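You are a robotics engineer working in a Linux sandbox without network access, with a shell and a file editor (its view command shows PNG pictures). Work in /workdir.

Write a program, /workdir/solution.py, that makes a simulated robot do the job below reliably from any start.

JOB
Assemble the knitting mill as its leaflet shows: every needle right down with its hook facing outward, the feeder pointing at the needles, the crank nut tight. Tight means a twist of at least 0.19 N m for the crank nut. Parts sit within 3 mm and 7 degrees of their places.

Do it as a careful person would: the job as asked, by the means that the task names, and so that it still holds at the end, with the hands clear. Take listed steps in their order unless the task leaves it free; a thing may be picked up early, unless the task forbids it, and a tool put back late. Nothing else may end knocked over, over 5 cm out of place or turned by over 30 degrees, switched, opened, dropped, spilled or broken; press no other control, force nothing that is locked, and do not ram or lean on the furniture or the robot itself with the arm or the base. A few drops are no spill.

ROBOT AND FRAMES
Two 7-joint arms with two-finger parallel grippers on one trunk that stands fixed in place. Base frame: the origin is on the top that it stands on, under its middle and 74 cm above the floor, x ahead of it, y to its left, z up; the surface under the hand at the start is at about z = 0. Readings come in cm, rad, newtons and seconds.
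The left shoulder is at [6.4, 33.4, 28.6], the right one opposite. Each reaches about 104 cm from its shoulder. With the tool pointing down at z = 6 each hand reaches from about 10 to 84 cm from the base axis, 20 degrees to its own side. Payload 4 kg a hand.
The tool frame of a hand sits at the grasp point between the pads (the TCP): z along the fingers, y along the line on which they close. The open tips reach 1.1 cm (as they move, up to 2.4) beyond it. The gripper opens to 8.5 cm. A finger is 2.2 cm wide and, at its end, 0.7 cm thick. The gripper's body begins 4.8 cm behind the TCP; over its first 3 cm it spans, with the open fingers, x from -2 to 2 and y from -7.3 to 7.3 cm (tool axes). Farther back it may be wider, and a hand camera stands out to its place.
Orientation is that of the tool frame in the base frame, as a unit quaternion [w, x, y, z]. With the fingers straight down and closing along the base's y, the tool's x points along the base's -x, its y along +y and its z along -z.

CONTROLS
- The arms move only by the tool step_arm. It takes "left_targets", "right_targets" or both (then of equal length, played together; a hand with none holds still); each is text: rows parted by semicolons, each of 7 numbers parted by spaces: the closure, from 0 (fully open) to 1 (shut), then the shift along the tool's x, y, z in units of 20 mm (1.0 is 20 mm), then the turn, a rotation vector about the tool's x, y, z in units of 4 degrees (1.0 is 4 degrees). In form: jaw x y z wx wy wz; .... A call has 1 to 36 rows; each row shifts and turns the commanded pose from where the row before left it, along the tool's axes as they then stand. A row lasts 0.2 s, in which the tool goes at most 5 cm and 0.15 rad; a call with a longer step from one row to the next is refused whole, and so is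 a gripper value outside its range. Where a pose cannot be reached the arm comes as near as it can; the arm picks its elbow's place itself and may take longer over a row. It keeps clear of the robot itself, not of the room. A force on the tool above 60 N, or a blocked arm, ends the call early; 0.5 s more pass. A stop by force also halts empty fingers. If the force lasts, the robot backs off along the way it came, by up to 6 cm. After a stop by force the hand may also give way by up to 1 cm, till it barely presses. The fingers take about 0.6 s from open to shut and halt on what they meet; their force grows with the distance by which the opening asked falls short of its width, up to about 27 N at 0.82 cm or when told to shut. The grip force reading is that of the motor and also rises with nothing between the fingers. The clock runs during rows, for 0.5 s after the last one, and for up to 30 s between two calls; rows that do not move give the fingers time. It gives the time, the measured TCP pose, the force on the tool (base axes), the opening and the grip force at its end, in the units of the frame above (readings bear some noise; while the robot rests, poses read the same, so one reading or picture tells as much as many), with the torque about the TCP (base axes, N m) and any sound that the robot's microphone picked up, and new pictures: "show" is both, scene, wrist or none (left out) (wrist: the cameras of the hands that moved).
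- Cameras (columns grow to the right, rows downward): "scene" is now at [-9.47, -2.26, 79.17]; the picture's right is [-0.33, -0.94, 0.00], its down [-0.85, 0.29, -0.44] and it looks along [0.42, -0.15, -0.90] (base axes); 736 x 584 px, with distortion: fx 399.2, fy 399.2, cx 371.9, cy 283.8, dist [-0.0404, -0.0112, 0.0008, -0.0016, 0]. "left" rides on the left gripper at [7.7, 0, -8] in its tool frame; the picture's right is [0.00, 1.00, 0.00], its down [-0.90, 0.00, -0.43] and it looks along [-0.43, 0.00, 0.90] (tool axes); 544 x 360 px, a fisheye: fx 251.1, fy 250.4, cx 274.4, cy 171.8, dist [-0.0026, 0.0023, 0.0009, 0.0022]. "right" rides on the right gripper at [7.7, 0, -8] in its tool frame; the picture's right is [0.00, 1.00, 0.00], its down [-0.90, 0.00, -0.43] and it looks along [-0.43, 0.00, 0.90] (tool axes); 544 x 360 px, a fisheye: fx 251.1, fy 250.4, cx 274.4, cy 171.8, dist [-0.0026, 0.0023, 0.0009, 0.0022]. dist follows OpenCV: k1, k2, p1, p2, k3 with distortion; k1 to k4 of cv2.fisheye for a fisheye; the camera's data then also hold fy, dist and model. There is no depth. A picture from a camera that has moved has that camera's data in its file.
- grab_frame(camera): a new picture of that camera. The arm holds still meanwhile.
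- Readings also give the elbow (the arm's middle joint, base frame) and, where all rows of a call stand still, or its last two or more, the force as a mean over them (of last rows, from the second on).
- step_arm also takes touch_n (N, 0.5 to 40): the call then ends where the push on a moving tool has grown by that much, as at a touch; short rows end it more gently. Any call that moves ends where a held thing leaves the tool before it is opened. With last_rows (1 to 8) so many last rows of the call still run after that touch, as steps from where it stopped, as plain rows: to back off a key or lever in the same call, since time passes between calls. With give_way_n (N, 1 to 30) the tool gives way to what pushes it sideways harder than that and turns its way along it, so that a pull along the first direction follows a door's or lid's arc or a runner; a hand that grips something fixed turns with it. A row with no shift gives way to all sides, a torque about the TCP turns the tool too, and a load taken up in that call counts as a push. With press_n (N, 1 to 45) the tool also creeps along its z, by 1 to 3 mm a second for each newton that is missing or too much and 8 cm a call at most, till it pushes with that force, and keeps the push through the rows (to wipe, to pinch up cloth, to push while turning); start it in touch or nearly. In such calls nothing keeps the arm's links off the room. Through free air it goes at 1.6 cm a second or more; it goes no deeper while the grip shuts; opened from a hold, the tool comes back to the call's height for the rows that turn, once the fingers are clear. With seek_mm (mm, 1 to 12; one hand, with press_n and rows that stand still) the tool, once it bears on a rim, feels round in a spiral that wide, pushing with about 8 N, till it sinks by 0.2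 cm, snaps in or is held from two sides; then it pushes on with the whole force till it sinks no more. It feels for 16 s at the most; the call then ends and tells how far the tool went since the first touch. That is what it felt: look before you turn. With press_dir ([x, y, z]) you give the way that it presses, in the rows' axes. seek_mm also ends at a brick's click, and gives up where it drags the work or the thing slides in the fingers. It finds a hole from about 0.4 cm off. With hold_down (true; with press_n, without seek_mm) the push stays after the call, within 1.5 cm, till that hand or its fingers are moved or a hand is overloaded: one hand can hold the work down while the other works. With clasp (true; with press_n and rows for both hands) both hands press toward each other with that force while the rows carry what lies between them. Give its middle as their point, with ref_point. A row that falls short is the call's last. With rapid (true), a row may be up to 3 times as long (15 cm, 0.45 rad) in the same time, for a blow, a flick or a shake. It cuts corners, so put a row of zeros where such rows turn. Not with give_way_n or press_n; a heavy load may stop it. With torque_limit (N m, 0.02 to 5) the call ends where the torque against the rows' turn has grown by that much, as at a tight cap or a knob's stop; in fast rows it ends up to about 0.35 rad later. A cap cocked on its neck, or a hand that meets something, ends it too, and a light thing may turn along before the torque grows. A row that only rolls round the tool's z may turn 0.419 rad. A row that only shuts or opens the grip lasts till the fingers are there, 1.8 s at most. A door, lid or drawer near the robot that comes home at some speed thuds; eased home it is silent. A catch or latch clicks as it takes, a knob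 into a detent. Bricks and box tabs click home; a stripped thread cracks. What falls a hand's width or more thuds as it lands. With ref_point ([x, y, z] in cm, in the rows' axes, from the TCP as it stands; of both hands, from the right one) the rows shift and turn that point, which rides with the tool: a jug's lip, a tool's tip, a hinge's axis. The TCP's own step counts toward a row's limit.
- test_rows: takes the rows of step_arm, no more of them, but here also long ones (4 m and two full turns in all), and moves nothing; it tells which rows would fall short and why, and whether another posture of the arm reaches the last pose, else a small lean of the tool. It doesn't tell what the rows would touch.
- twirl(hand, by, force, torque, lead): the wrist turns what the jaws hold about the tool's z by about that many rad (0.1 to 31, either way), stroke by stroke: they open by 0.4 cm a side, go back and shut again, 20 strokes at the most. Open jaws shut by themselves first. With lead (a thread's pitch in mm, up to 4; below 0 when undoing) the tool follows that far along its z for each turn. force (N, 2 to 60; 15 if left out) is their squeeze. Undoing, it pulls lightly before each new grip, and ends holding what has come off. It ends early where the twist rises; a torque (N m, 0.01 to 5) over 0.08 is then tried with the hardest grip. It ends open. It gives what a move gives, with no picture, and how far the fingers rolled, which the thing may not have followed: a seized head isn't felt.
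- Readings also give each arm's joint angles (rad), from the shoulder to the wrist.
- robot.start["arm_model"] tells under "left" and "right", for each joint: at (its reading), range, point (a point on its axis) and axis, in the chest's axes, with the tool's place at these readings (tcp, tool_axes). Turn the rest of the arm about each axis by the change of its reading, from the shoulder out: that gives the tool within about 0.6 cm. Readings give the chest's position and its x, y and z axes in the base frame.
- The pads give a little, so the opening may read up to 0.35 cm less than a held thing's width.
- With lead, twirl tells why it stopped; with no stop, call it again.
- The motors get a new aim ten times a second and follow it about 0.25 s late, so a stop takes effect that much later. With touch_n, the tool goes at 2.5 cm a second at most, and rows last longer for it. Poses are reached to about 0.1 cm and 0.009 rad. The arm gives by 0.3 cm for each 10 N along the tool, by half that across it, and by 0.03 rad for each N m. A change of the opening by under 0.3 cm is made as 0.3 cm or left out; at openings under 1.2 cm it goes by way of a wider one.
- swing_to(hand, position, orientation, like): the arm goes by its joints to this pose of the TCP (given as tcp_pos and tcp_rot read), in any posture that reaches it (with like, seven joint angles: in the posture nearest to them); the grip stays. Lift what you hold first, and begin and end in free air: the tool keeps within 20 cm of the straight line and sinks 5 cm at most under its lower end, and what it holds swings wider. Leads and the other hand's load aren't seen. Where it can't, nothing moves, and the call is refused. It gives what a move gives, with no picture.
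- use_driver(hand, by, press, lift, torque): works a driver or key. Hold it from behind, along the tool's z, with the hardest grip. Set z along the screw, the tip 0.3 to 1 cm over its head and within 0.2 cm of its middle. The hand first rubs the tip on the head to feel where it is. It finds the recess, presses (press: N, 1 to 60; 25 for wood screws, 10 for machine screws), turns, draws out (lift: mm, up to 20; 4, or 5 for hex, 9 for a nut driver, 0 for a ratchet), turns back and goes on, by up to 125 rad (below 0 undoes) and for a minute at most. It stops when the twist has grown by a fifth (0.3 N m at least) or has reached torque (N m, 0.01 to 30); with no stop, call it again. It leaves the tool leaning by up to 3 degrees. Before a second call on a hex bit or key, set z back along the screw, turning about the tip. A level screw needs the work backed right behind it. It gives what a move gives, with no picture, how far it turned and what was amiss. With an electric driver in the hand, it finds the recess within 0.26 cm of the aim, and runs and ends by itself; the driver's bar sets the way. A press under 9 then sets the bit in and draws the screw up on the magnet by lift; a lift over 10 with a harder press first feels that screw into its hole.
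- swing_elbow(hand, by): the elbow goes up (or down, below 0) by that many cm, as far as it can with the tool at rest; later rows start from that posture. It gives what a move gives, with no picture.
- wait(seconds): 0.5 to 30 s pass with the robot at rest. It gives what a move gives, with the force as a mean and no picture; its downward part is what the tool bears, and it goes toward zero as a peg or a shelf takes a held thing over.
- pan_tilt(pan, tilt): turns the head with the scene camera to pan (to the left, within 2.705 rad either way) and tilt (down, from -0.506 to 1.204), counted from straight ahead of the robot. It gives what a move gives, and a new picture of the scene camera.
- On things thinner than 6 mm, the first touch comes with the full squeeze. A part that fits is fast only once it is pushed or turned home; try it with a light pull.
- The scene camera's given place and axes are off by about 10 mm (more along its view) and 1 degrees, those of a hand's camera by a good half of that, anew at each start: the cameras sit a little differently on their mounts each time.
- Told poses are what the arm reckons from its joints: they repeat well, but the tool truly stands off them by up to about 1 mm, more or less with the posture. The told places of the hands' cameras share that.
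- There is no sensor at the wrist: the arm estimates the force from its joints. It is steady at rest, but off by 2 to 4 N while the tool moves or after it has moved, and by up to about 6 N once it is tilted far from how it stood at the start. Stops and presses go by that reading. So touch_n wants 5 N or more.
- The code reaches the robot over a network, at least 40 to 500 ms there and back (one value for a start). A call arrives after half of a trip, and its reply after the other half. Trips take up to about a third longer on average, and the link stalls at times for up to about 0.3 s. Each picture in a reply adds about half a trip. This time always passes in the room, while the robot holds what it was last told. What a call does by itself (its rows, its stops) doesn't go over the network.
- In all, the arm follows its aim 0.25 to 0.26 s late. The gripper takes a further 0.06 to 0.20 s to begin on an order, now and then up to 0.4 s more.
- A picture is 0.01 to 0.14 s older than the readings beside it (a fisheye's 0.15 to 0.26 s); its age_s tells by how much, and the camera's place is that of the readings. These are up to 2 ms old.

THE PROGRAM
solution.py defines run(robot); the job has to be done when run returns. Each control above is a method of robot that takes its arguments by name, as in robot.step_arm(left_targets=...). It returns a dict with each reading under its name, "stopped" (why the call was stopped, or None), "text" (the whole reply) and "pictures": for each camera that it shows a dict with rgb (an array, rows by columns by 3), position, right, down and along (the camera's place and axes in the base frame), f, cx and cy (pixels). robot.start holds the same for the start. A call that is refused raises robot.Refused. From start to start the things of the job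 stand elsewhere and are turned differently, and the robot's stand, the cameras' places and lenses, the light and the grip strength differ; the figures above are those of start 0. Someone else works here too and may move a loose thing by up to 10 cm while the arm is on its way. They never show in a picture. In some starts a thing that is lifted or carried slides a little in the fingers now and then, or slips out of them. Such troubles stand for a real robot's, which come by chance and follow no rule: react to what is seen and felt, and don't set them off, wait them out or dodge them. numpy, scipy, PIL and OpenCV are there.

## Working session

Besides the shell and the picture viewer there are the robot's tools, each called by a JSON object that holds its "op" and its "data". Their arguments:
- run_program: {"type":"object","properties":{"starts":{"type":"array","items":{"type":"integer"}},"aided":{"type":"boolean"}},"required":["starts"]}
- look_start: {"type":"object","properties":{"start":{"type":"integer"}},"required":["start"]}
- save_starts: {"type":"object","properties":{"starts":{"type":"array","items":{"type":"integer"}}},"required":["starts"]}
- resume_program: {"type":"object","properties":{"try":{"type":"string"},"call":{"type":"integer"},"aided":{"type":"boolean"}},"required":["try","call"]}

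Start 0 reads:
time: 0.0
left_tcp_pos: [45.62, -5.44, 37.2]
left_tcp_rot: [0.0, 0.0, 1.0, 0.0]
left_force: [0.0, 0.0, 0.0]
left_ft_torque: [0.0, 0.0, 0.0]
left_opening: 8.51
left_gripper_force: 0.0
left_joint angles: [0.791, 0.611, 0.058, 0.798, -0.033, 1.735, 2.393]
left_elbow: [23.41, 16.2, 63.0]
right_tcp_pos: [44.62, -53.71, 27.12]
right_tcp_rot: [-0.001, 0.001, 1.0, 0.0]
right_force: [0.0, 0.0, 0.0]
right_ft_torque: [0.0, 0.0, 0.0]
right_opening: 8.51
right_gripper_force: 0.0
right_joint angles: [-0.065, 0.372, 0.614, 1.574, -0.222, 1.267, -2.429]
right_elbow: [21.6, -34.61, 67.59]
chest position: [0.01, 0.01, 28.59]
chest axes: [[1.0, 0.0, 0.0], [0.0, 1.0, 0.0], [0.0, 0.0, 1.0]]
head pan, tilt: [-0.333, 1.11]
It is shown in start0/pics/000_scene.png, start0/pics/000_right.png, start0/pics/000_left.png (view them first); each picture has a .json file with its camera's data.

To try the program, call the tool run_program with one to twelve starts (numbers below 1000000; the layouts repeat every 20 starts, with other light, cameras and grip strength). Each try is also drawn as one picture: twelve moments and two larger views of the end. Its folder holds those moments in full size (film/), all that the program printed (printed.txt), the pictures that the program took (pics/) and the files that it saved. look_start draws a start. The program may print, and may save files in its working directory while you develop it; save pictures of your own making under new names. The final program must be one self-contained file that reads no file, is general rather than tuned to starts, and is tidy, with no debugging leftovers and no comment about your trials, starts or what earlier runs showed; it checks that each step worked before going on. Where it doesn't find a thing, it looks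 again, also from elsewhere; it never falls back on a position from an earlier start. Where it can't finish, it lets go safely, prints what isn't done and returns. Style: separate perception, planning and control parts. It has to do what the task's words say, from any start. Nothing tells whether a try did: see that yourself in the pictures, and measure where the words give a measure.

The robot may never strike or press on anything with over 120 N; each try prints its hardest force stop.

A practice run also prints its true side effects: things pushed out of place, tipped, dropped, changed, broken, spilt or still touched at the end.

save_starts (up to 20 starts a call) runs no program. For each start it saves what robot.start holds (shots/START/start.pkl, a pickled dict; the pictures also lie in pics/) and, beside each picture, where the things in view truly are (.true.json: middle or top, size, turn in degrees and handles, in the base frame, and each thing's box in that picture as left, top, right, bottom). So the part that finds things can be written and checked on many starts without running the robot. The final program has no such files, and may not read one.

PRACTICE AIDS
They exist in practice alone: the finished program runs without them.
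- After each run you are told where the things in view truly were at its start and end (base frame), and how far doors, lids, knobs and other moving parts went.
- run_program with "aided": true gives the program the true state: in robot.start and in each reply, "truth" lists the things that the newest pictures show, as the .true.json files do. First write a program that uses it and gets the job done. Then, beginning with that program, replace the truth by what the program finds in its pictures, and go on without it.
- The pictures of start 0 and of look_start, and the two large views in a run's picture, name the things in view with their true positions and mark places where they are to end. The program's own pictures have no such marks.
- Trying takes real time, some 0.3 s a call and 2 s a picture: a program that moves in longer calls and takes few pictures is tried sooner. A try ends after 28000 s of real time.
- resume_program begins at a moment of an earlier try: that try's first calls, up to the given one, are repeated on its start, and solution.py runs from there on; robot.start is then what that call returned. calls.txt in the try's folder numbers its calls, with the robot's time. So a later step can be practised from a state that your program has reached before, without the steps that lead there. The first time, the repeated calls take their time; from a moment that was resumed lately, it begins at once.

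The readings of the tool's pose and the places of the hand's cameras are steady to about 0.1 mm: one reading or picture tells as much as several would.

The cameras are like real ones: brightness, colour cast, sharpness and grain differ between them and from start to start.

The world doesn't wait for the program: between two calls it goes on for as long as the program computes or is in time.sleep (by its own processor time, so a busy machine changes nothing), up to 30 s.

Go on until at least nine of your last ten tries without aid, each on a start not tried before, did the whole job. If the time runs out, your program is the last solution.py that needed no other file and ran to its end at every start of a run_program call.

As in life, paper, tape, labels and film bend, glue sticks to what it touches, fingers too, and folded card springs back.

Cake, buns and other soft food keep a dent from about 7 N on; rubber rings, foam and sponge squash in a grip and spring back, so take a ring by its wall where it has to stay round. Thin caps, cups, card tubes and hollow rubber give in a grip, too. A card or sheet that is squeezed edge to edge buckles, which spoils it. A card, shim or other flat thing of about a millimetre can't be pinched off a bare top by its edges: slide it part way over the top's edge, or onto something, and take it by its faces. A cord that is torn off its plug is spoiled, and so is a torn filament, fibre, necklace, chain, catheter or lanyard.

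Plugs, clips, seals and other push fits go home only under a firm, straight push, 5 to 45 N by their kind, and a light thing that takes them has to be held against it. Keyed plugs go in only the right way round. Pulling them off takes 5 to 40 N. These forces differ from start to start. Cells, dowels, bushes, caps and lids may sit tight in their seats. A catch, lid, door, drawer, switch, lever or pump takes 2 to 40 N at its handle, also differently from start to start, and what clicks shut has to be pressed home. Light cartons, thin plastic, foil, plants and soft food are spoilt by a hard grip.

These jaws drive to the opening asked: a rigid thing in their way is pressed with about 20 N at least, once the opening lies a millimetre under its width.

```bash
cd /workdir; ls -laR . | head -50; cat start0/pics/*.json; nproc; free -g; python3 -c "import cv2, numpy, scipy; print(cv2.__version__, numpy.__version__, scipy.__version__)"
```

```text
.:
total 16
drwxr-xr-x  4 agent agent 4096 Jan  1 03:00 .
drwxr-xr-x 22 root  root  4096 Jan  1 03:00 ..
drwxr-xr-x  2 agent agent 4096 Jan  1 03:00 pics
drwxr-xr-x  3 agent agent 4096 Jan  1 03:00 start0

./pics:
total 8
drwxr-xr-x 2 agent agent 4096 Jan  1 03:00 .
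drwxr-xr-x 4 agent agent 4096 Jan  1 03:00 ..

./start0:
total 12
drwxr-xr-x 3 agent agent 4096 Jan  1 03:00 .
drwxr-xr-x 4 agent agent 4096 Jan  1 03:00 ..
drwxr-xr-x 2 agent agent 4096 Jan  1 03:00 pics

./start0/pics:
total 1072
drwxr-xr-x 2 agent agent   4096 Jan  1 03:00 .
drwxr-xr-x 3 agent agent   4096 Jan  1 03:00 ..
-rw-r--r-- 1 agent agent    269 Jan  1  1970 000_left.json
-rw-r--r-- 1 agent agent 262636 Jan  1  1970 000_left.png
-rw-r--r-- 1 agent agent    270 Jan  1  1970 000_right.json
-rw-r--r-- 1 agent agent 231849 Jan  1  1970 000_right.png
-rw-r--r-- 1 agent agent    274 Jan  1  1970 000_scene.json
-rw-r--r-- 1 agent agent 573614 Jan  1  1970 000_scene.png
{"position": [37.86, -5.51, 45.27], "right": [0.001, 1.0, -0.0007], "down": [0.9026, -0.0006, 0.4305], "along": [0.4305, -0.0011, -0.9026], "f": 251.1, "cx": 274.4, "cy": 171.8, "fy": 250.4, "dist": [-0.0026, 0.0023, 0.0009, 0.0022], "model": "fisheye", "age_s": 0.261}{"position": [36.94, -53.62, 35.06], "right": [0.0018, 1.0, 0.0007], "down": [0.9035, -0.0019, 0.4286], "along": [0.4286, -0.0002, -0.9035], "f": 251.1, "cx": 274.4, "cy": 171.8, "fy": 250.4, "dist": [-0.0026, 0.0023, 0.0009, 0.0022], "model": "fisheye", "age_s": 0.189}{"position": [-9.47, -2.26, 79.17], "right": [-0.3272, -0.945, 0.0], "down": [-0.8466, 0.2932, -0.4441], "along": [0.4197, -0.1453, -0.896], "f": 399.2, "cx": 371.9, "cy": 283.8, "fy": 399.2, "dist": [-0.0404, -0.0112, 0.0008, -0.0016, 0], "model": "radial", "age_s": 0.037}2
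               total        used        free      shared  buff/cache   available
Mem:               3           0           3           0           0           3
Swap:              0           0           0
4.12.0 2.3.5 1.16.1
```

View /workdir/start0/pics/000_scene.png

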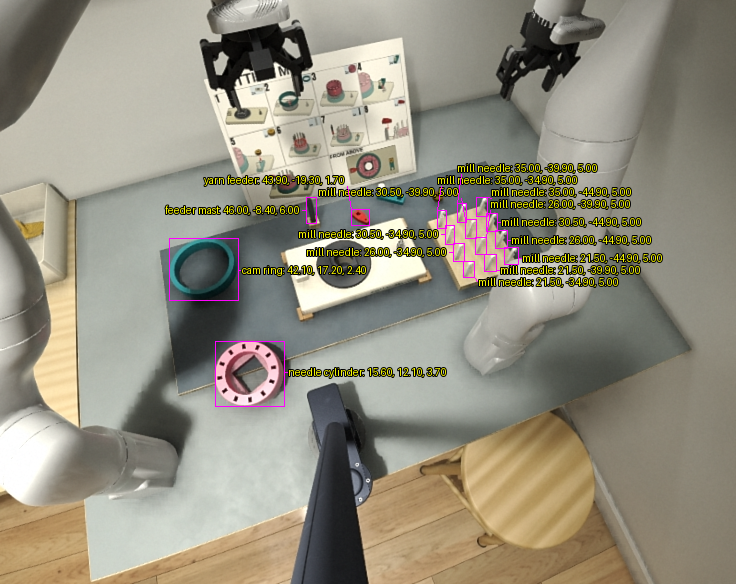

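View /workdir/start0/pics/000_right.png

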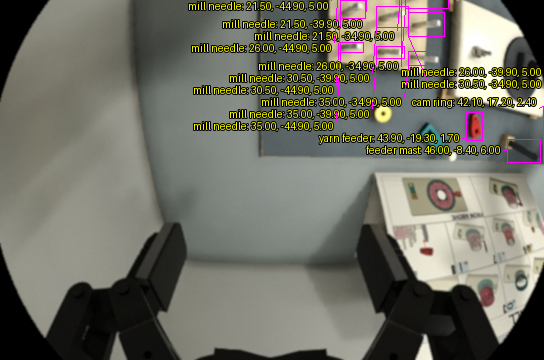

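View /workdir/start0/pics/000_left.png

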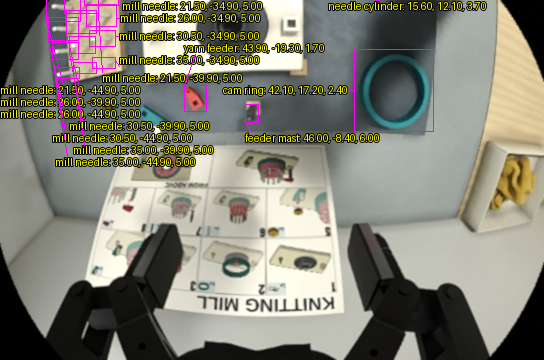

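{"op": "save_starts", "data": {"starts": [0,1,2,3,4,5,6,7,8,9,10,11,12,13,14,15,16,17,18,19]}}

```text
shots/0: start.pkl, pics/000_scene.true.json, pics/000_right.true.json, pics/000_left.true.json
shots/1: start.pkl, pics/000_scene.true.json, pics/000_right.true.json, pics/000_left.true.json
shots/2: start.pkl, pics/000_scene.true.json, pics/000_right.true.json, pics/000_left.true.json
shots/3: start.pkl, pics/000_scene.true.json, pics/000_right.true.json, pics/000_left.true.json
shots/4: start.pkl, pics/000_scene.true.json, pics/000_right.true.json, pics/000_left.true.json
shots/5: start.pkl, pics/000_scene.true.json, pics/000_right.true.json, pics/000_left.true.json
shots/6: start.pkl, pics/000_scene.true.json, pics/000_right.true.json, pics/000_left.true.json
shots/7: start.pkl, pics/000_scene.true.json, pics/000_right.true.json, pics/000_left.true.json
shots/8: start.pkl, pics/000_scene.true.json, pics/000_right.true.json, pics/000_left.true.json
shots/9: start.pkl, pics/000_scene.true.json, pics/000_right.true.json, pics/000_left.true.json
shots/10: start.pkl, pics/000_scene.true.json, pics/000_right.true.json, pics/000_left.true.json
shots/11: start.pkl, pics/000_scene.true.json, pics/000_right.true.json, pics/000_left.true.json
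shots/12: start.pkl, pics/000_scene.true.json, pics/000_right.true.json, pics/000_left.true.json
shots/13: start.pkl, pics/000_scene.true.json, pics/000_right.true.json, pics/000_left.true.json
shots/14: start.pkl, pics/000_scene.true.json, pics/000_right.true.json, pics/000_left.true.json
shots/15: start.pkl, pics/000_scene.true.json, pics/000_right.true.json, pics/000_left.true.json
shots/16: start.pkl, pics/000_scene.true.json, pics/000_right.true.json, pics/000_left.true.json
shots/17: start.pkl, pics/000_scene.true.json, pics/000_right.true.json, pics/000_left.true.json
shots/18: start.pkl, pics/000_scene.true.json, pics/000_right.true.json, pics/000_left.true.json
shots/19: start.pkl, pics/000_scene.true.json, pics/000_right.true.json, pics/000_left.true.json
```

```bash
cd /workdir; ls -R shots | head -40
```

```text
shots:
0
1
10
11
12
13
14
15
16
17
18
19
2
3
4
5
6
7
8
9

shots/0:
pics
start.pkl

shots/0/pics:
000_left.json
000_left.png
000_left.true.json
000_right.json
000_right.png
000_right.true.json
000_scene.json
000_scene.png
000_scene.true.json

shots/1:
pics
start.pkl
```

```bash
cd /workdir; cat shots/0/pics/000_scene.true.json; echo; python3 -c "
import pickle
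d=pickle.load(open('shots/0/start.pkl','rb'))
for k,v in d.items():
    if k=='pictures':
        for c,p in v.items(): print(c,{a:(b if a!='rgb' else b.shape) for a,b in p.items()})
    else: print(k,':',v)
"
```

```text
{"time_s": 0.0, "things": [{"name": "cam ring", "centre": [42.1, 17.2, 2.4], "size": [13.6, 13.6, 2.6], "yaw": 105.0, "tilt": 0, "foot_top_z": [1.1, 3.7], "box": [169, 238, 238, 300]}, {"name": "needle cylinder", "centre": [15.6, 12.1, 3.7], "size": [11.4, 11.4, 5.6], "yaw": 112.0, "tilt": 10, "foot_top_z": [-0.3, 7.7], "box": [215, 341, 284, 406]}, {"name": "mill needle", "centre": [21.5, -34.9, 5.0], "size": [0.9, 0.6, 7.8], "yaw": -90.0, "tilt": 0, "foot_top_z": [1.1, 8.9], "box": [463, 261, 474, 277]}, {"name": "mill needle", "centre": [21.5, -39.9, 5.0], "size": [0.9, 0.6, 7.8], "yaw": -90.0, "tilt": 0, "foot_top_z": [1.1, 8.9], "box": [484, 254, 496, 271]}, {"name": "mill needle", "centre": [21.5, -44.9, 5.0], "size": [0.9, 0.6, 7.8], "yaw": -90.0, "tilt": 0, "foot_top_z": [1.1, 8.9], "box": [504, 247, 518, 264]}, {"name": "mill needle", "centre": [26.0, -34.9, 5.0], "size": [0.9, 0.6, 7.8], "yaw": -90.0, "tilt": 0, "foot_top_z": [1.1, 8.9], "box": [453, 243, 464, 261]}, {"name": "mill needle", "centre": [26.0, -39.9, 5.0], "size": [0.9, 0.6, 7.8], "yaw": -90.0, "tilt": 0, "foot_top_z": [1.1, 8.9], "box": [475, 237, 486, 254]}, {"name": "mill needle", "centre": [26.0, -44.9, 5.0], "size": [0.9, 0.6, 7.8], "yaw": -90.0, "tilt": 0, "foot_top_z": [1.1, 8.9], "box": [495, 230, 507, 248]}, {"name": "mill needle", "centre": [30.5, -34.9, 5.0], "size": [0.9, 0.6, 7.8], "yaw": -90.0, "tilt": 0, "foot_top_z": [1.1, 8.9], "box": [445, 225, 454, 244]}, {"name": "mill needle", "centre": [30.5, -39.9, 5.0], "size": [0.9, 0.6, 7.8], "yaw": -90.0, "tilt": 0, "foot_top_z":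 [1.1, 8.9], "box": [465, 219, 476, 238]}, {"name": "mill needle", "centre": [30.5, -44.9, 5.0], "size": [0.9, 0.6, 7.8], "yaw": -90.0, "tilt": 0, "foot_top_z": [1.1, 8.9], "box": [486, 213, 497, 231]}, {"name": "mill needle", "centre": [35.0, -34.9, 5.0], "size": [0.9, 0.6, 7.8], "yaw": -90.0, "tilt": 0, "foot_top_z": [1.1, 8.9], "box": [437, 210, 446, 228]}, {"name": "mill needle", "centre": [35.0, -39.9, 5.0], "size": [0.9, 0.6, 7.8], "yaw": -90.0, "tilt": 0, "foot_top_z": [1.1, 8.9], "box": [457, 203, 466, 222]}, {"name": "mill needle", "centre": [35.0, -44.9, 5.0], "size": [0.9, 0.6, 7.8], "yaw": -90.0, "tilt": 0, "foot_top_z": [1.1, 8.9], "box": [476, 197, 487, 216]}, {"name": "feeder mast", "centre": [46.0, -8.4, 6.0], "size": [1.2, 1.2, 9.7], "yaw": -90.0, "tilt": 0, "foot_top_z": [1.1, 10.8], "box": [306, 197, 316, 223]}, {"name": "yarn feeder", "centre": [43.9, -19.3, 1.7], "size": [4.3, 2.2, 1.2], "yaw": -153.0, "tilt": 0, "foot_top_z": [1.1, 2.3], "box": [351, 209, 369, 225]}]}
stopped : None
text : time: 0.0
left_tcp_pos: [45.62, -5.44, 37.2]
left_tcp_rot: [0.0, 0.0, 1.0, 0.0]
left_force: [0.0, 0.0, 0.0]
left_ft_torque: [0.0, 0.0, 0.0]
left_opening: 8.51
left_gripper_force: 0.0
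left_joint angles: [0.791, 0.611, 0.058, 0.798, -0.033, 1.735, 2.393]
left_elbow: [23.41, 16.2, 63.0]
right_tcp_pos: [44.62, -53.71, 27.12]
right_tcp_rot: [-0.001, 0.001, 1.0, 0.0]
right_force: [0.0, 0.0, 0.0]
right_ft_torque: [0.0, 0.0, 0.0]
right_opening: 8.51
right_gripper_force: 0.0
right_joint angles: [-0.065, 0.372, 0.614, 1.574, -0.222, 1.267, -2.429]
right_elbow: [21.6, -34.61, 67.59]
chest position: [0.01, 0.01, 28.59]
chest axes: [[1.0, 0.0, 0.0], [0.0, 1.0, 0.0], [0.0, 0.0, 1.0]]
head pan, tilt: [-0.333, 1.11]
time : 0.0
left_tcp_pos : [45.62, -5.44, 37.2]
left_tcp_rot : [0.0, 0.0, 1.0, 0.0]
left_force : [0.0, 0.0, 0.0]
left_ft_torque : [0.0, 0.0, 0.0]
left_opening : 8.51
left_gripper_force : 0.0
left_joint angles : [0.791, 0.611, 0.058, 0.798, -0.033, 1.735, 2.393]
left_elbow : [23.41, 16.2, 63.0]
right_tcp_pos : [44.62, -53.71, 27.12]
right_tcp_rot : [-0.001, 0.001, 1.0, 0.0]
right_force : [0.0, 0.0, 0.0]
right_ft_torque : [0.0, 0.0, 0.0]
right_opening : 8.51
right_gripper_force : 0.0
right_joint angles : [-0.065, 0.372, 0.614, 1.574, -0.222, 1.267, -2.429]
right_elbow : [21.6, -34.61, 67.59]
chest position : [0.01, 0.01, 28.59]
chest axes : [[1.0, 0.0, 0.0], [0.0, 1.0, 0.0], [0.0, 0.0, 1.0]]
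head pan, tilt : [-0.333, 1.11]
scene {'position': array([-9.47, -2.26, 79.17]), 'right': array([-0.3272, -0.945 ,  0.    ]), 'down': array([-0.8466,  0.2932, -0.4441]), 'along': array([ 0.4197, -0.1453, -0.896 ]), 'f': 399.2, 'cx': 371.9, 'cy': 283.8, 'fy': 399.2, 'dist': array([-0.0404, -0.0112,  0.0008, -0.0016,  0.    ]), 'model': 'radial', 'age_s': 0.037, 'rgb': (584, 736, 3)}
right {'position': array([ 36.94, -53.62,  35.06]), 'right': array([1.8e-03, 1.0e+00, 7.0e-04]), 'down': array([ 0.9035, -0.0019,  0.4286]), 'along': array([ 4.286e-01, -2.000e-04, -9.035e-01]), 'f': 251.1, 'cx': 274.4, 'cy': 171.8, 'fy': 250.4, 'dist': array([-0.0026,  0.0023,  0.0009,  0.0022]), 'model': 'fisheye', 'age_s': 0.189, 'rgb': (360, 544, 3)}
left {'position': array([37.86, -5.51, 45.27]), 'right': array([ 1.e-03,  1.e+00, -7.e-04]), 'down': array([ 9.026e-01, -6.000e-04,  4.305e-01]), 'along': array([ 0.4305, -0.0011, -0.9026]), 'f': 251.1, 'cx': 274.4, 'cy': 171.8, 'fy': 250.4, 'dist': array([-0.0026,  0.0023,  0.0009,  0.0022]), 'model': 'fisheye', 'age_s': 0.261, 'rgb': (360, 544, 3)}
arm_model : {'left': {'at': [0.79081, 0.61034, 0.0576, 0.79727, -0.03386, 1.73398, 2.39285], 'range': [[-3.05433, 3.05433], [-2.19911, 2.19911], [-3.05433, 3.05433], [0.03491, 2.53073], [-3.05433, 3.05433], [-2.04204, 2.04204], [-3.05433, 3.05433]], 'point': [[6.0, 33.0, -12.83], [6.38, 33.38, 0.0], [15.31, 25.25, 17.24], [23.36, 16.21, 34.46], [37.99, 1.74, 37.84], [45.63, -5.39, 39.57], [45.62, -5.42, 22.82]], 'axis': [[0.0, 0.0, -1.0], [0.711, 0.7032, 0.0], [0.403, -0.4075, 0.8195], [0.6766, 0.7356, 0.033], [0.7225, -0.6719, 0.1631], [0.6811, 0.7322, -0.0004], [0.0002, -0.0007, -1.0]], 'slides': [False, False, False, False, False, False, False], 'tcp': [45.62, -5.43, 8.62], 'tool_axes': [[-1.0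, 0.0006, -0.0002], [0.0006, 1.0, -0.0007], [0.0002, -0.0007, -1.0]]}, 'right': {'at': [-0.0637, 0.37228, 0.61436, 1.57394, -0.22096, 1.26746, -2.43037], 'range': [[-3.05433, 3.05433], [-2.19911, 2.19911], [-3.05433, 3.05433], [0.03491, 2.53073], [-3.05433, 3.05433], [-2.04204, 2.04204], [-3.05433, 3.05433]], 'point': [[6.0, -33.0, -12.83], [5.97, -33.54, 0.0], [13.56, -34.66, 19.6], [21.57, -34.65, 39.06], [36.99, -47.15, 32.67], [44.65, -53.75, 29.5], [44.63, -53.72, 12.75]], 'axis': [[0.0, 0.0, 1.0], [0.0637, 0.998, 0.0], [-0.363, 0.0232, -0.9315], [0.588, 0.7812, -0.2097], [-0.7217, 0.6237, 0.3001], [0.6537, 0.7568, -0.0007], [0.0016, -0.0005, 1.0]], 'slides': [False, False, False, False, False, False, False], 'tcp': [44.61, -53.72, -1.45], 'tool_axes': [[-1.0, 0.0012, 0.0016], [0.0012, 1.0, 0.0005], [-0.0016, 0.0005, -1.0]]}}
```

View /workdir/shots/0/pics/000_scene.png

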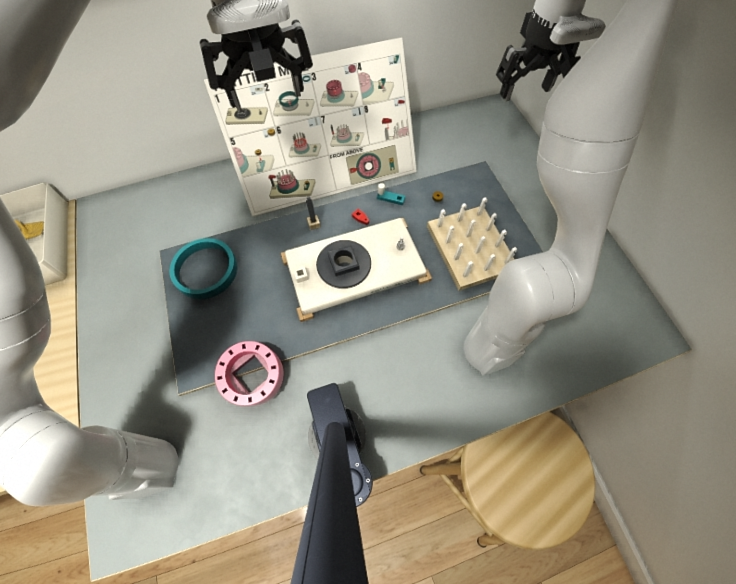

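```bash
cd /workdir; mkdir -p tmp; python3 -c "
import cv2, numpy as np
for j in range(5):
    ims=[cv2.imread(f'shots/{i}/pics/000_scene.png') for i in range(4*j,4*j+4)]
    ims=[cv2.resize(i,(736,584)) for i in ims]
    m=np.vstack([np.hstack(ims[:2]),np.hstack(ims[2:])])
    cv2.imwrite(f'tmp/m{j}.png',m)
import json,pickle
for i in range(20):
    d=pickle.load(open(f'shots/{i}/start.pkl','rb'))
    print(i,d['left_tcp_pos'],d['right_tcp_pos'],d['head pan, tilt'],d['chest position'], d['pictures']['scene']['rgb'].shape, d['pictures']['scene']['f'],d['pictures']['left']['rgb'].shape,d['pictures']['left']['f'],d['pictures']['left']['model'])
    seen={}
    for c in ['scene','left','right']:
        for t in json.load(open(f'shots/{i}/pics/000_{c}.true.json'))['things']:
            seen[(t['name'],tuple(t['centre']))]=t
    nn=[t for t in seen.values() if t['name']=='mill needle']
    print('   needles',len(nn), np.round(np.mean([t['centre'] for t in nn],0),1), set(t['yaw'] for t in nn), nn[0]['size'])
    for t in seen.values():
        if t['name']!='mill needle': print('   ',t['name'],t['centre'],t['size'],t['yaw'],t['tilt'],t['foot_top_z'])
"
```

```text
0 [45.62, -5.44, 37.2] [44.62, -53.71, 27.12] [-0.333, 1.11] [0.01, 0.01, 28.59] (584, 736, 3) 399.2 (360, 544, 3) 251.1 fisheye
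   needles 12 [ 28.2 -39.9   5. ] {-90.0} [0.9, 0.6, 7.8]
    cam ring [42.1, 17.2, 2.4] [13.6, 13.6, 2.6] 105.0 0 [1.1, 3.7]
    needle cylinder [15.6, 12.1, 3.7] [11.4, 11.4, 5.6] 112.0 10 [-0.3, 7.7]
    feeder mast [46.0, -8.4, 6.0] [1.2, 1.2, 9.7] -90.0 0 [1.1, 10.8]
    yarn feeder [43.9, -19.3, 1.7] [4.3, 2.2, 1.2] -153.0 0 [1.1, 2.3]
1 [45.09, 8.69, 27.94] [43.46, -32.68, 28.72] [0.098, 1.086] [-0.01, 0.0, 28.59] (584, 736, 3) 426.6 (360, 544, 3) 251.1 fisheye
   needles 12 [ 23.2 -24.9   5. ] {-90.0} [0.9, 0.6, 7.8]
    cam ring [38.1, 34.7, 2.4] [13.6, 13.6, 2.6] 57.0 0 [1.1, 3.7]
    needle cylinder [19.0, 32.3, 3.9] [11.4, 11.4, 5.6] -17.0 0 [1.1, 6.7]
    feeder mast [41.0, 6.6, 6.0] [1.2, 1.2, 9.7] -90.0 0 [1.1, 10.8]
    yarn feeder [41.0, -1.4, 1.7] [4.3, 2.2, 1.2] -90.0 0 [1.1, 2.3]
2 [53.58, 9.36, 27.08] [46.42, -36.93, 27.65] [0.033, 1.086] [-0.01, 0.01, 28.58] (584, 736, 3) 357.0 (360, 544, 3) 251.1 fisheye
   needles 12 [ 28.2 -24.9   5. ] {-90.0} [0.9, 0.6, 7.8]
    cam ring [41.5, 25.1, 2.4] [13.6, 13.6, 2.6] -90.0 0 [1.1, 3.7]
    needle cylinder [21.1, 29.2, 3.9] [11.4, 11.4, 5.6] 61.0 0 [1.1, 6.7]
    feeder mast [46.0, 6.6, 6.0] [1.2, 1.2, 9.7] -90.0 0 [1.1, 10.8]
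    yarn feeder [46.0, -1.4, 1.7] [4.3, 2.2, 1.2] -90.0 0 [1.1, 2.3]
3 [54.05, 5.63, 30.01] [37.3, -26.93, 36.5] [0.079, 1.026] [-0.01, -0.01, 28.59] (584, 736, 3) 406.6 (360, 544, 3) 251.1 fisheye
   needles 12 [ 28.2 -24.9   5. ] {-90.0} [0.9, 0.6, 7.8]
    cam ring [41.5, 25.1, 2.4] [13.6, 13.6, 2.6] -90.0 0 [1.1, 3.7]
    needle cylinder [25.7, 23.2, 3.9] [11.4, 11.4, 5.6] 165.0 0 [1.1, 6.7]
    feeder mast [46.0, 6.6, 6.0] [1.2, 1.2, 9.7] -90.0 0 [1.1, 10.8]
    yarn feeder [49.7, 4.5, 1.7] [4.3, 2.2, 1.2] -94.0 0 [1.1, 2.3]
4 [54.27, 0.56, 30.34] [44.83, -43.31, 32.0] [0.103, 1.115] [0.0, 0.02, 28.58] (584, 736, 3) 410.9 (360, 544, 3) 251.1 fisheye
   needles 12 [ 23.2 -24.9   5. ] {-90.0} [0.9, 0.6, 7.8]
    cam ring [36.5, 25.1, 2.4] [13.6, 13.6, 2.6] -90.0 0 [1.1, 3.7]
    needle cylinder [19.4, 29.5, 3.9] [11.4, 11.4, 5.6] 89.0 0 [1.1, 6.7]
    feeder mast [41.0, 6.6, 6.0] [1.2, 1.2, 9.7] -90.0 0 [1.1, 10.8]
    yarn feeder [41.0, -1.4, 1.7] [4.3, 2.2, 1.2] -90.0 0 [1.1, 2.3]
5 [54.83, 37.08, 26.52] [44.85, -10.19, 26.29] [0.38, 0.946] [-0.0, 0.02, 28.58] (584, 736, 3) 413.1 (360, 544, 3) 251.1 fisheye
   needles 12 [28.2 -9.9  5. ] {-90.0} [0.9, 0.6, 7.8]
    cam ring [41.5, 40.1, 2.4] [13.6, 13.6, 2.6] -90.0 0 [1.1, 3.7]
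    needle cylinder [18.3, 45.0, 3.9] [11.4, 11.4, 5.6] 29.0 0 [1.1, 6.7]
    feeder mast [46.0, 21.6, 6.0] [1.2, 1.2, 9.7] -90.0 0 [1.1, 10.8]
    yarn feeder [46.0, 13.6, 1.7] [4.3, 2.2, 1.2] -90.0 0 [1.1, 2.3]
6 [43.71, 14.26, 26.28] [47.42, -26.55, 32.01] [0.054, 1.122] [0.01, -0.03, 28.59] (584, 736, 3) 391.4 (360, 544, 3) 251.1 fisheye
   needles 12 [ 28.2 -19.9   5. ] {-90.0} [0.9, 0.6, 7.8]
    cam ring [39.9, 35.6, 2.4] [13.6, 13.6, 2.6] -168.0 0 [1.1, 3.7]
    needle cylinder [20.8, 29.2, 3.9] [11.4, 11.4, 5.6] 144.0 0 [1.1, 6.7]
    feeder mast [46.0, 11.6, 6.0] [1.2, 1.2, 9.7] -90.0 0 [1.1, 10.8]
    yarn feeder [46.0, 3.6, 1.7] [4.3, 2.2, 1.2] -90.0 0 [1.1, 2.3]
7 [45.97, -1.27, 37.13] [48.78, -57.36, 26.43] [-0.176, 1.101] [0.0, 0.01, 28.59] (584, 736, 3) 359.0 (360, 544, 3) 251.1 fisheye
   needles 12 [ 28.2 -34.9   5. ] {-90.0} [0.9, 0.6, 7.8]
    cam ring [46.4, 23.0, 2.4] [13.6, 13.6, 2.6] 74.0 0 [1.1, 3.7]
    needle cylinder [24.0, 23.7, 3.9] [11.4, 11.4, 5.6] 77.0 0 [1.1, 6.7]
    feeder mast [46.0, -3.4, 6.0] [1.2, 1.2, 9.7] -90.0 0 [1.1, 10.8]
    yarn feeder [48.2, -9.0, 1.7] [4.3, 2.2, 1.2] 161.0 0 [1.1, 2.3]
8 [43.15, 15.78, 28.88] [40.87, -21.14, 34.09] [0.105, 1.129] [-0.01, 0.01, 28.57] (584, 736, 3) 422.0 (360, 544, 3) 251.1 fisheye
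   needles 12 [ 28.2 -19.9   5. ] {-90.0} [0.9, 0.6, 7.8]
    cam ring [41.5, 30.1, 2.4] [13.6, 13.6, 2.6] -90.0 0 [1.1, 3.7]
    needle cylinder [23.1, 33.4, 3.9] [11.4, 11.4, 5.6] 68.0 0 [1.1, 6.7]
    feeder mast [46.0, 11.6, 6.0] [1.2, 1.2, 9.7] -90.0 0 [1.1, 10.8]
    yarn feeder [46.0, 3.5, 1.7] [4.3, 2.2, 1.2] -90.0 0 [1.1, 2.3]
9 [45.74, -4.38, 37.11] [39.17, -54.82, 29.7] [-0.148, 1.124] [-0.01, -0.01, 28.57] (584, 736, 3) 418.7 (360, 544, 3) 251.1 fisheye
   needles 12 [ 28.2 -39.9   5. ] {-90.0} [0.9, 0.6, 7.8]
    cam ring [37.8, 18.4, 2.4] [13.6, 13.6, 2.6] 15.0 0 [1.1, 3.7]
    needle cylinder [15.6, 10.7, 3.7] [11.4, 11.4, 5.6] 143.0 10 [-0.4, 7.8]
    feeder mast [46.0, -8.4, 6.0] [1.2, 1.2, 9.7] -90.0 0 [1.1, 10.8]
    yarn feeder [48.1, -14.1, 1.7] [4.3, 2.2, 1.2] 176.0 0 [1.1, 2.3]
10 [43.79, 14.12, 29.32] [49.09, -23.41, 28.13] [0.351, 1.072] [-0.01, 0.01, 28.6] (584, 736, 3) 396.2 (360, 544, 3) 251.1 fisheye
   needles 12 [ 28.2 -19.9   5. ] {-90.0} [0.9, 0.6, 7.8]
    cam ring [38.7, 29.1, 2.4] [13.6, 13.6, 2.6] 174.0 0 [1.1, 3.7]
    needle cylinder [21.0, 35.4, 3.9] [11.4, 11.4, 5.6] 50.0 0 [1.1, 6.7]
    feeder mast [46.0, 11.6, 6.0] [1.2, 1.2, 9.7] -90.0 0 [1.1, 10.8]
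    yarn feeder [46.0, 3.6, 1.7] [4.3, 2.2, 1.2] -90.0 0 [1.1, 2.3]
11 [45.87, -2.99, 36.4] [41.23, -47.24, 33.82] [-0.176, 1.107] [-0.0, -0.0, 28.57] (584, 736, 3) 365.7 (360, 544, 3) 251.1 fisheye
   needles 12 [ 28.2 -39.9   5. ] {-90.0} [0.9, 0.6, 7.8]
    cam ring [48.2, 17.2, 2.4] [13.6, 13.6, 2.6] 25.0 0 [1.1, 3.7]
    needle cylinder [19.0, 12.8, 3.9] [11.4, 11.4, 5.6] -45.0 0 [1.1, 6.7]
    feeder mast [46.0, -8.4, 6.0] [1.2, 1.2, 9.7] -90.0 0 [1.1, 10.8]
    yarn feeder [46.0, -16.4, 1.7] [4.3, 2.2, 1.2] -90.0 0 [1.1, 2.3]
12 [54.25, 3.21, 29.72] [51.78, -46.88, 30.21] [-0.084, 1.126] [0.01, -0.01, 28.59] (584, 736, 3) 416.1 (360, 544, 3) 251.1 fisheye
   needles 12 [ 28.2 -29.9   5. ] {-90.0} [0.9, 0.6, 7.8]
    cam ring [38.4, 24.1, 2.4] [13.6, 13.6, 2.6] -141.0 0 [1.1, 3.7]
    needle cylinder [16.2, 19.9, 3.8] [11.4, 11.4, 5.6] -121.0 11 [-0.4, 8.0]
    feeder mast [46.0, 1.6, 6.0] [1.2, 1.2, 9.7] -90.0 0 [1.1, 10.8]
    yarn feeder [46.0, -6.4, 1.7] [4.3, 2.2, 1.2] -90.0 0 [1.1, 2.3]
13 [53.67, 8.51, 29.28] [44.97, -43.69, 32.4] [-0.056, 1.199] [-0.0, 0.02, 28.57] (584, 736, 3) 388.9 (360, 544, 3) 251.1 fisheye
   needles 12 [ 23.2 -24.9   5. ] {-90.0} [0.9, 0.6, 7.8]
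    cam ring [36.9, 32.9, 2.4] [13.6, 13.6, 2.6] 27.0 0 [1.1, 3.7]
    needle cylinder [20.2, 29.9, 3.9] [11.4, 11.4, 5.6] -96.0 0 [1.1, 6.7]
    feeder mast [41.0, 6.6, 6.0] [1.2, 1.2, 9.7] -90.0 0 [1.1, 10.8]
    yarn feeder [40.0, -3.2, 1.7] [4.3, 2.2, 1.2] -105.0 0 [1.1, 2.3]
14 [45.87, 2.92, 37.15] [45.46, -43.15, 28.7] [-0.068, 1.1] [0.01, 0.01, 28.58] (584, 736, 3) 370.7 (360, 544, 3) 251.1 fisheye
   needles 12 [ 28.2 -29.9   5. ] {-90.0} [0.9, 0.6, 7.8]
    cam ring [42.4, 27.4, 2.4] [13.6, 13.6, 2.6] -96.0 0 [1.1, 3.7]
    needle cylinder [22.0, 28.6, 3.9] [11.4, 11.4, 5.6] 55.0 0 [1.1, 6.7]
    feeder mast [46.0, 1.6, 6.0] [1.2, 1.2, 9.7] -90.0 0 [1.1, 10.8]
    yarn feeder [46.0, -6.4, 1.7] [4.3, 2.2, 1.2] -90.0 0 [1.1, 2.3]
15 [54.2, 3.99, 30.27] [41.92, -34.62, 30.45] [0.066, 1.173] [0.02, 0.01, 28.58] (584, 736, 3) 406.1 (360, 544, 3) 251.1 fisheye
   needles 12 [ 28.2 -29.9   5. ] {-90.0} [0.9, 0.6, 7.8]
    cam ring [44.4, 27.4, 2.4] [13.6, 13.6, 2.6] 79.0 0 [1.1, 3.7]
    needle cylinder [17.7, 20.9, 3.9] [11.4, 11.4, 5.6] -84.0 0 [1.1, 6.7]
    feeder mast [46.0, 1.6, 6.0] [1.2, 1.2, 9.7] -90.0 0 [1.1, 10.8]
    yarn feeder [45.2, -7.9, 1.7] [4.3, 2.2, 1.2] 85.0 0 [1.1, 2.3]
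16 [45.86, -2.9, 37.13] [35.52, -50.13, 36.97] [0.017, 1.051] [0.01, -0.02, 28.59] (584, 736, 3) 362.1 (360, 544, 3) 251.1 fisheye
   needles 12 [ 28.2 -34.9   5. ] {-90.0} [0.9, 0.6, 7.8]
    cam ring [41.0, 24.5, 2.4] [13.6, 13.6, 2.6] 112.0 0 [1.1, 3.7]
    needle cylinder [19.3, 18.3, 3.9] [11.4, 11.4, 5.6] -174.0 0 [1.1, 6.7]
    feeder mast [46.0, -3.4, 6.0] [1.2, 1.2, 9.7] -90.0 0 [1.1, 10.8]
    yarn feeder [46.0, -11.4, 1.7] [4.3, 2.2, 1.2] -90.0 0 [1.1, 2.3]
17 [45.94, 0.78, 37.14] [53.35, -44.78, 29.58] [0.106, 1.065] [0.01, -0.0, 28.58] (584, 736, 3) 403.1 (360, 544, 3) 251.1 fisheye
   needles 12 [ 28.2 -24.9   5. ] {-90.0} [0.9, 0.6, 7.8]
    cam ring [39.7, 26.2, 2.4] [13.6, 13.6, 2.6] -90.0 0 [1.1, 3.7]
    needle cylinder [24.3, 29.2, 3.9] [11.4, 11.4, 5.6] 71.0 0 [1.1, 6.7]
    feeder mast [46.0, 6.6, 6.0] [1.2, 1.2, 9.7] -90.0 0 [1.1, 10.8]
    yarn feeder [45.5, -2.3, 1.7] [4.3, 2.2, 1.2] 151.0 0 [1.1, 2.3]
18 [37.53, 2.19, 26.59] [44.73, -41.49, 30.24] [0.054, 1.079] [-0.01, 0.01, 28.58] (584, 736, 3) 390.1 (360, 544, 3) 251.1 fisheye
   needles 12 [ 23.2 -24.9   5. ] {-90.0} [0.9, 0.6, 7.8]
    cam ring [37.3, 28.2, 2.4] [13.6, 13.6, 2.6] 85.0 0 [1.1, 3.7]
    needle cylinder [21.5, 27.4, 3.9] [11.4, 11.4, 5.6] -77.0 0 [1.1, 6.7]
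    feeder mast [41.0, 6.6, 6.0] [1.2, 1.2, 9.7] -90.0 0 [1.1, 10.8]
    yarn feeder [41.0, -1.4, 1.7] [4.3, 2.2, 1.2] -90.0 0 [1.1, 2.3]
19 [45.99, 0.75, 37.14] [42.32, -46.29, 27.29] [-0.017, 1.096] [0.02, 0.0, 28.6] (584, 736, 3) 395.5 (360, 544, 3) 251.1 fisheye
   needles 12 [ 28.2 -29.9   5. ] {-90.0} [0.9, 0.6, 7.8]
    cam ring [41.8, 26.0, 2.4] [13.6, 13.6, 2.6] -70.0 0 [1.1, 3.7]
    needle cylinder [20.5, 28.6, 3.9] [11.4, 11.4, 5.6] -150.0 0 [1.1, 6.7]
    feeder mast [46.0, 1.6, 6.0] [1.2, 1.2, 9.7] -90.0 0 [1.1, 10.8]
    yarn feeder [46.0, -6.4, 1.7] [4.3, 2.2, 1.2] -90.0 0 [1.1, 2.3]
```

View /workdir/tmp/m0.png

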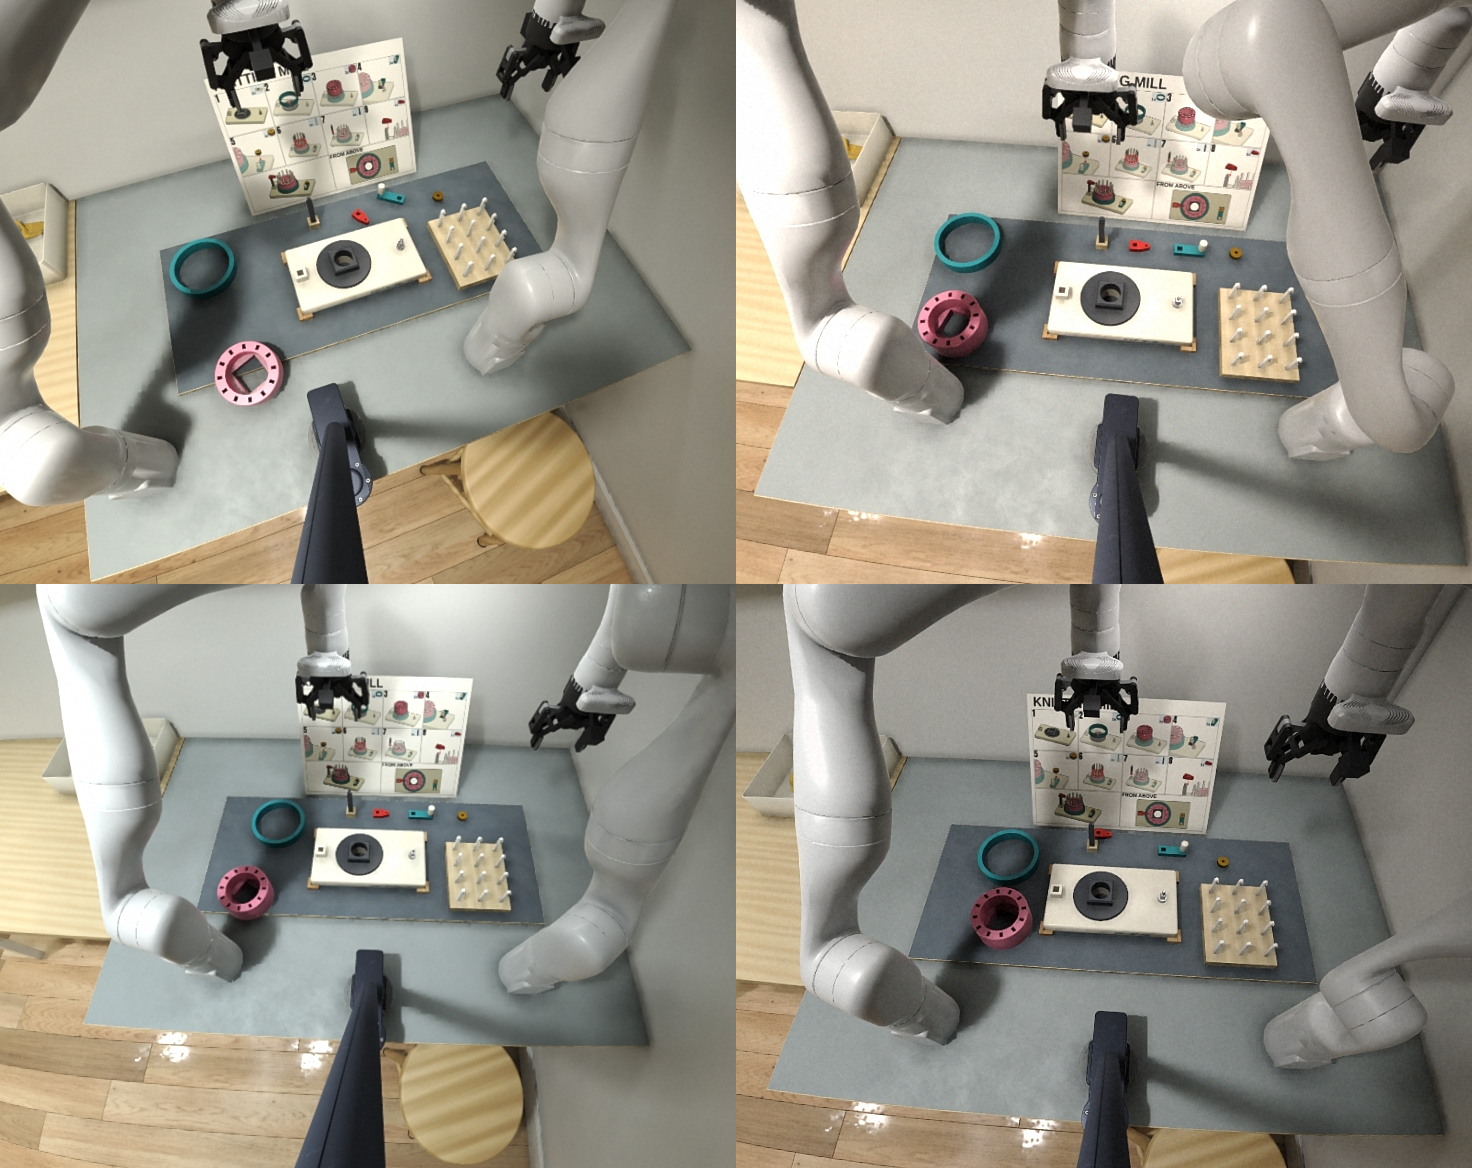

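```bash
cd /workdir; cat > tmp/geo.py <<'EOF'
import numpy as np, cv2, json
def proj(cam, P):
    P=np.asarray(P,float)
    d=P-np.asarray(cam['position'])
    x=d@np.asarray(cam['right']); y=d@np.asarray(cam['down']); z=d@np.asarray(cam['along'])
    k=cam['dist']
    if cam['model']=='fisheye':
        r=np.hypot(x,y); th=np.arctan2(r,z)
        t2=th*th
        td=th*(1+t2*(k[0]+t2*(k[1]+t2*(k[2]+t2*k[3]))))
        s=td/np.maximum(r,1e-9)
        u=x*s; v=y*s
    else:
        a=x/z;b=y/z;r2=a*a+b*b
        g=1+r2*(k[0]+r2*(k[1]+r2*k[4]))
        u=a*g+2*k[2]*a*b+k[3]*(r2+2*a*a); v=b*g+k[2]*(r2+2*b*b)+2*k[3]*a*b
    return np.stack([cam['f']*u+cam['cx'],cam['fy']*v+cam['cy']],-1)
def load(path):
    cam=json.load(open(path.replace('.png','.json')))
    cam['bgr']=cv2.imread(path)
    return cam
def ortho(cam,x0,x1,y0,y1,z,ppc):
    xs=x1-(np.arange(int((x1-x0)*ppc))+.5)/ppc
    ys=y1-(np.arange(int((y1-y0)*ppc))+.5)/ppc
    X,Y=np.meshgrid(xs,ys,indexing='ij')
    uv=proj(cam,np.stack([X,Y,np.full_like(X,z)],-1)).astype(np.float32)
    return cv2.remap(cam['bgr'],uv[...,0],uv[...,1],cv2.INTER_CUBIC)
EOF
python3 -c "
import sys; sys.path.insert(0,'tmp')
from geo import *
ims=[]
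for i in range(20):
    c=load(f'shots/{i}/pics/000_scene.png')
    T=json.load(open(f'shots/{i}/pics/000_scene.true.json'))['things']
    m=[t for t in T if t['name']=='feeder mast']
    my=m[0]['centre'][1] if m else 0
    o=ortho(c,8,60,my-46,my+40,1.1,4.5)
    cv2.putText(o,str(i),(5,20),0,.7,(0,0,255),2)
    ims.append(o[:230,:385])
cv2.imwrite('tmp/all.png',np.vstack([np.hstack(ims[4*j:4*j+4]) for j in range(5)]))
"
```

```text
(no output)
```

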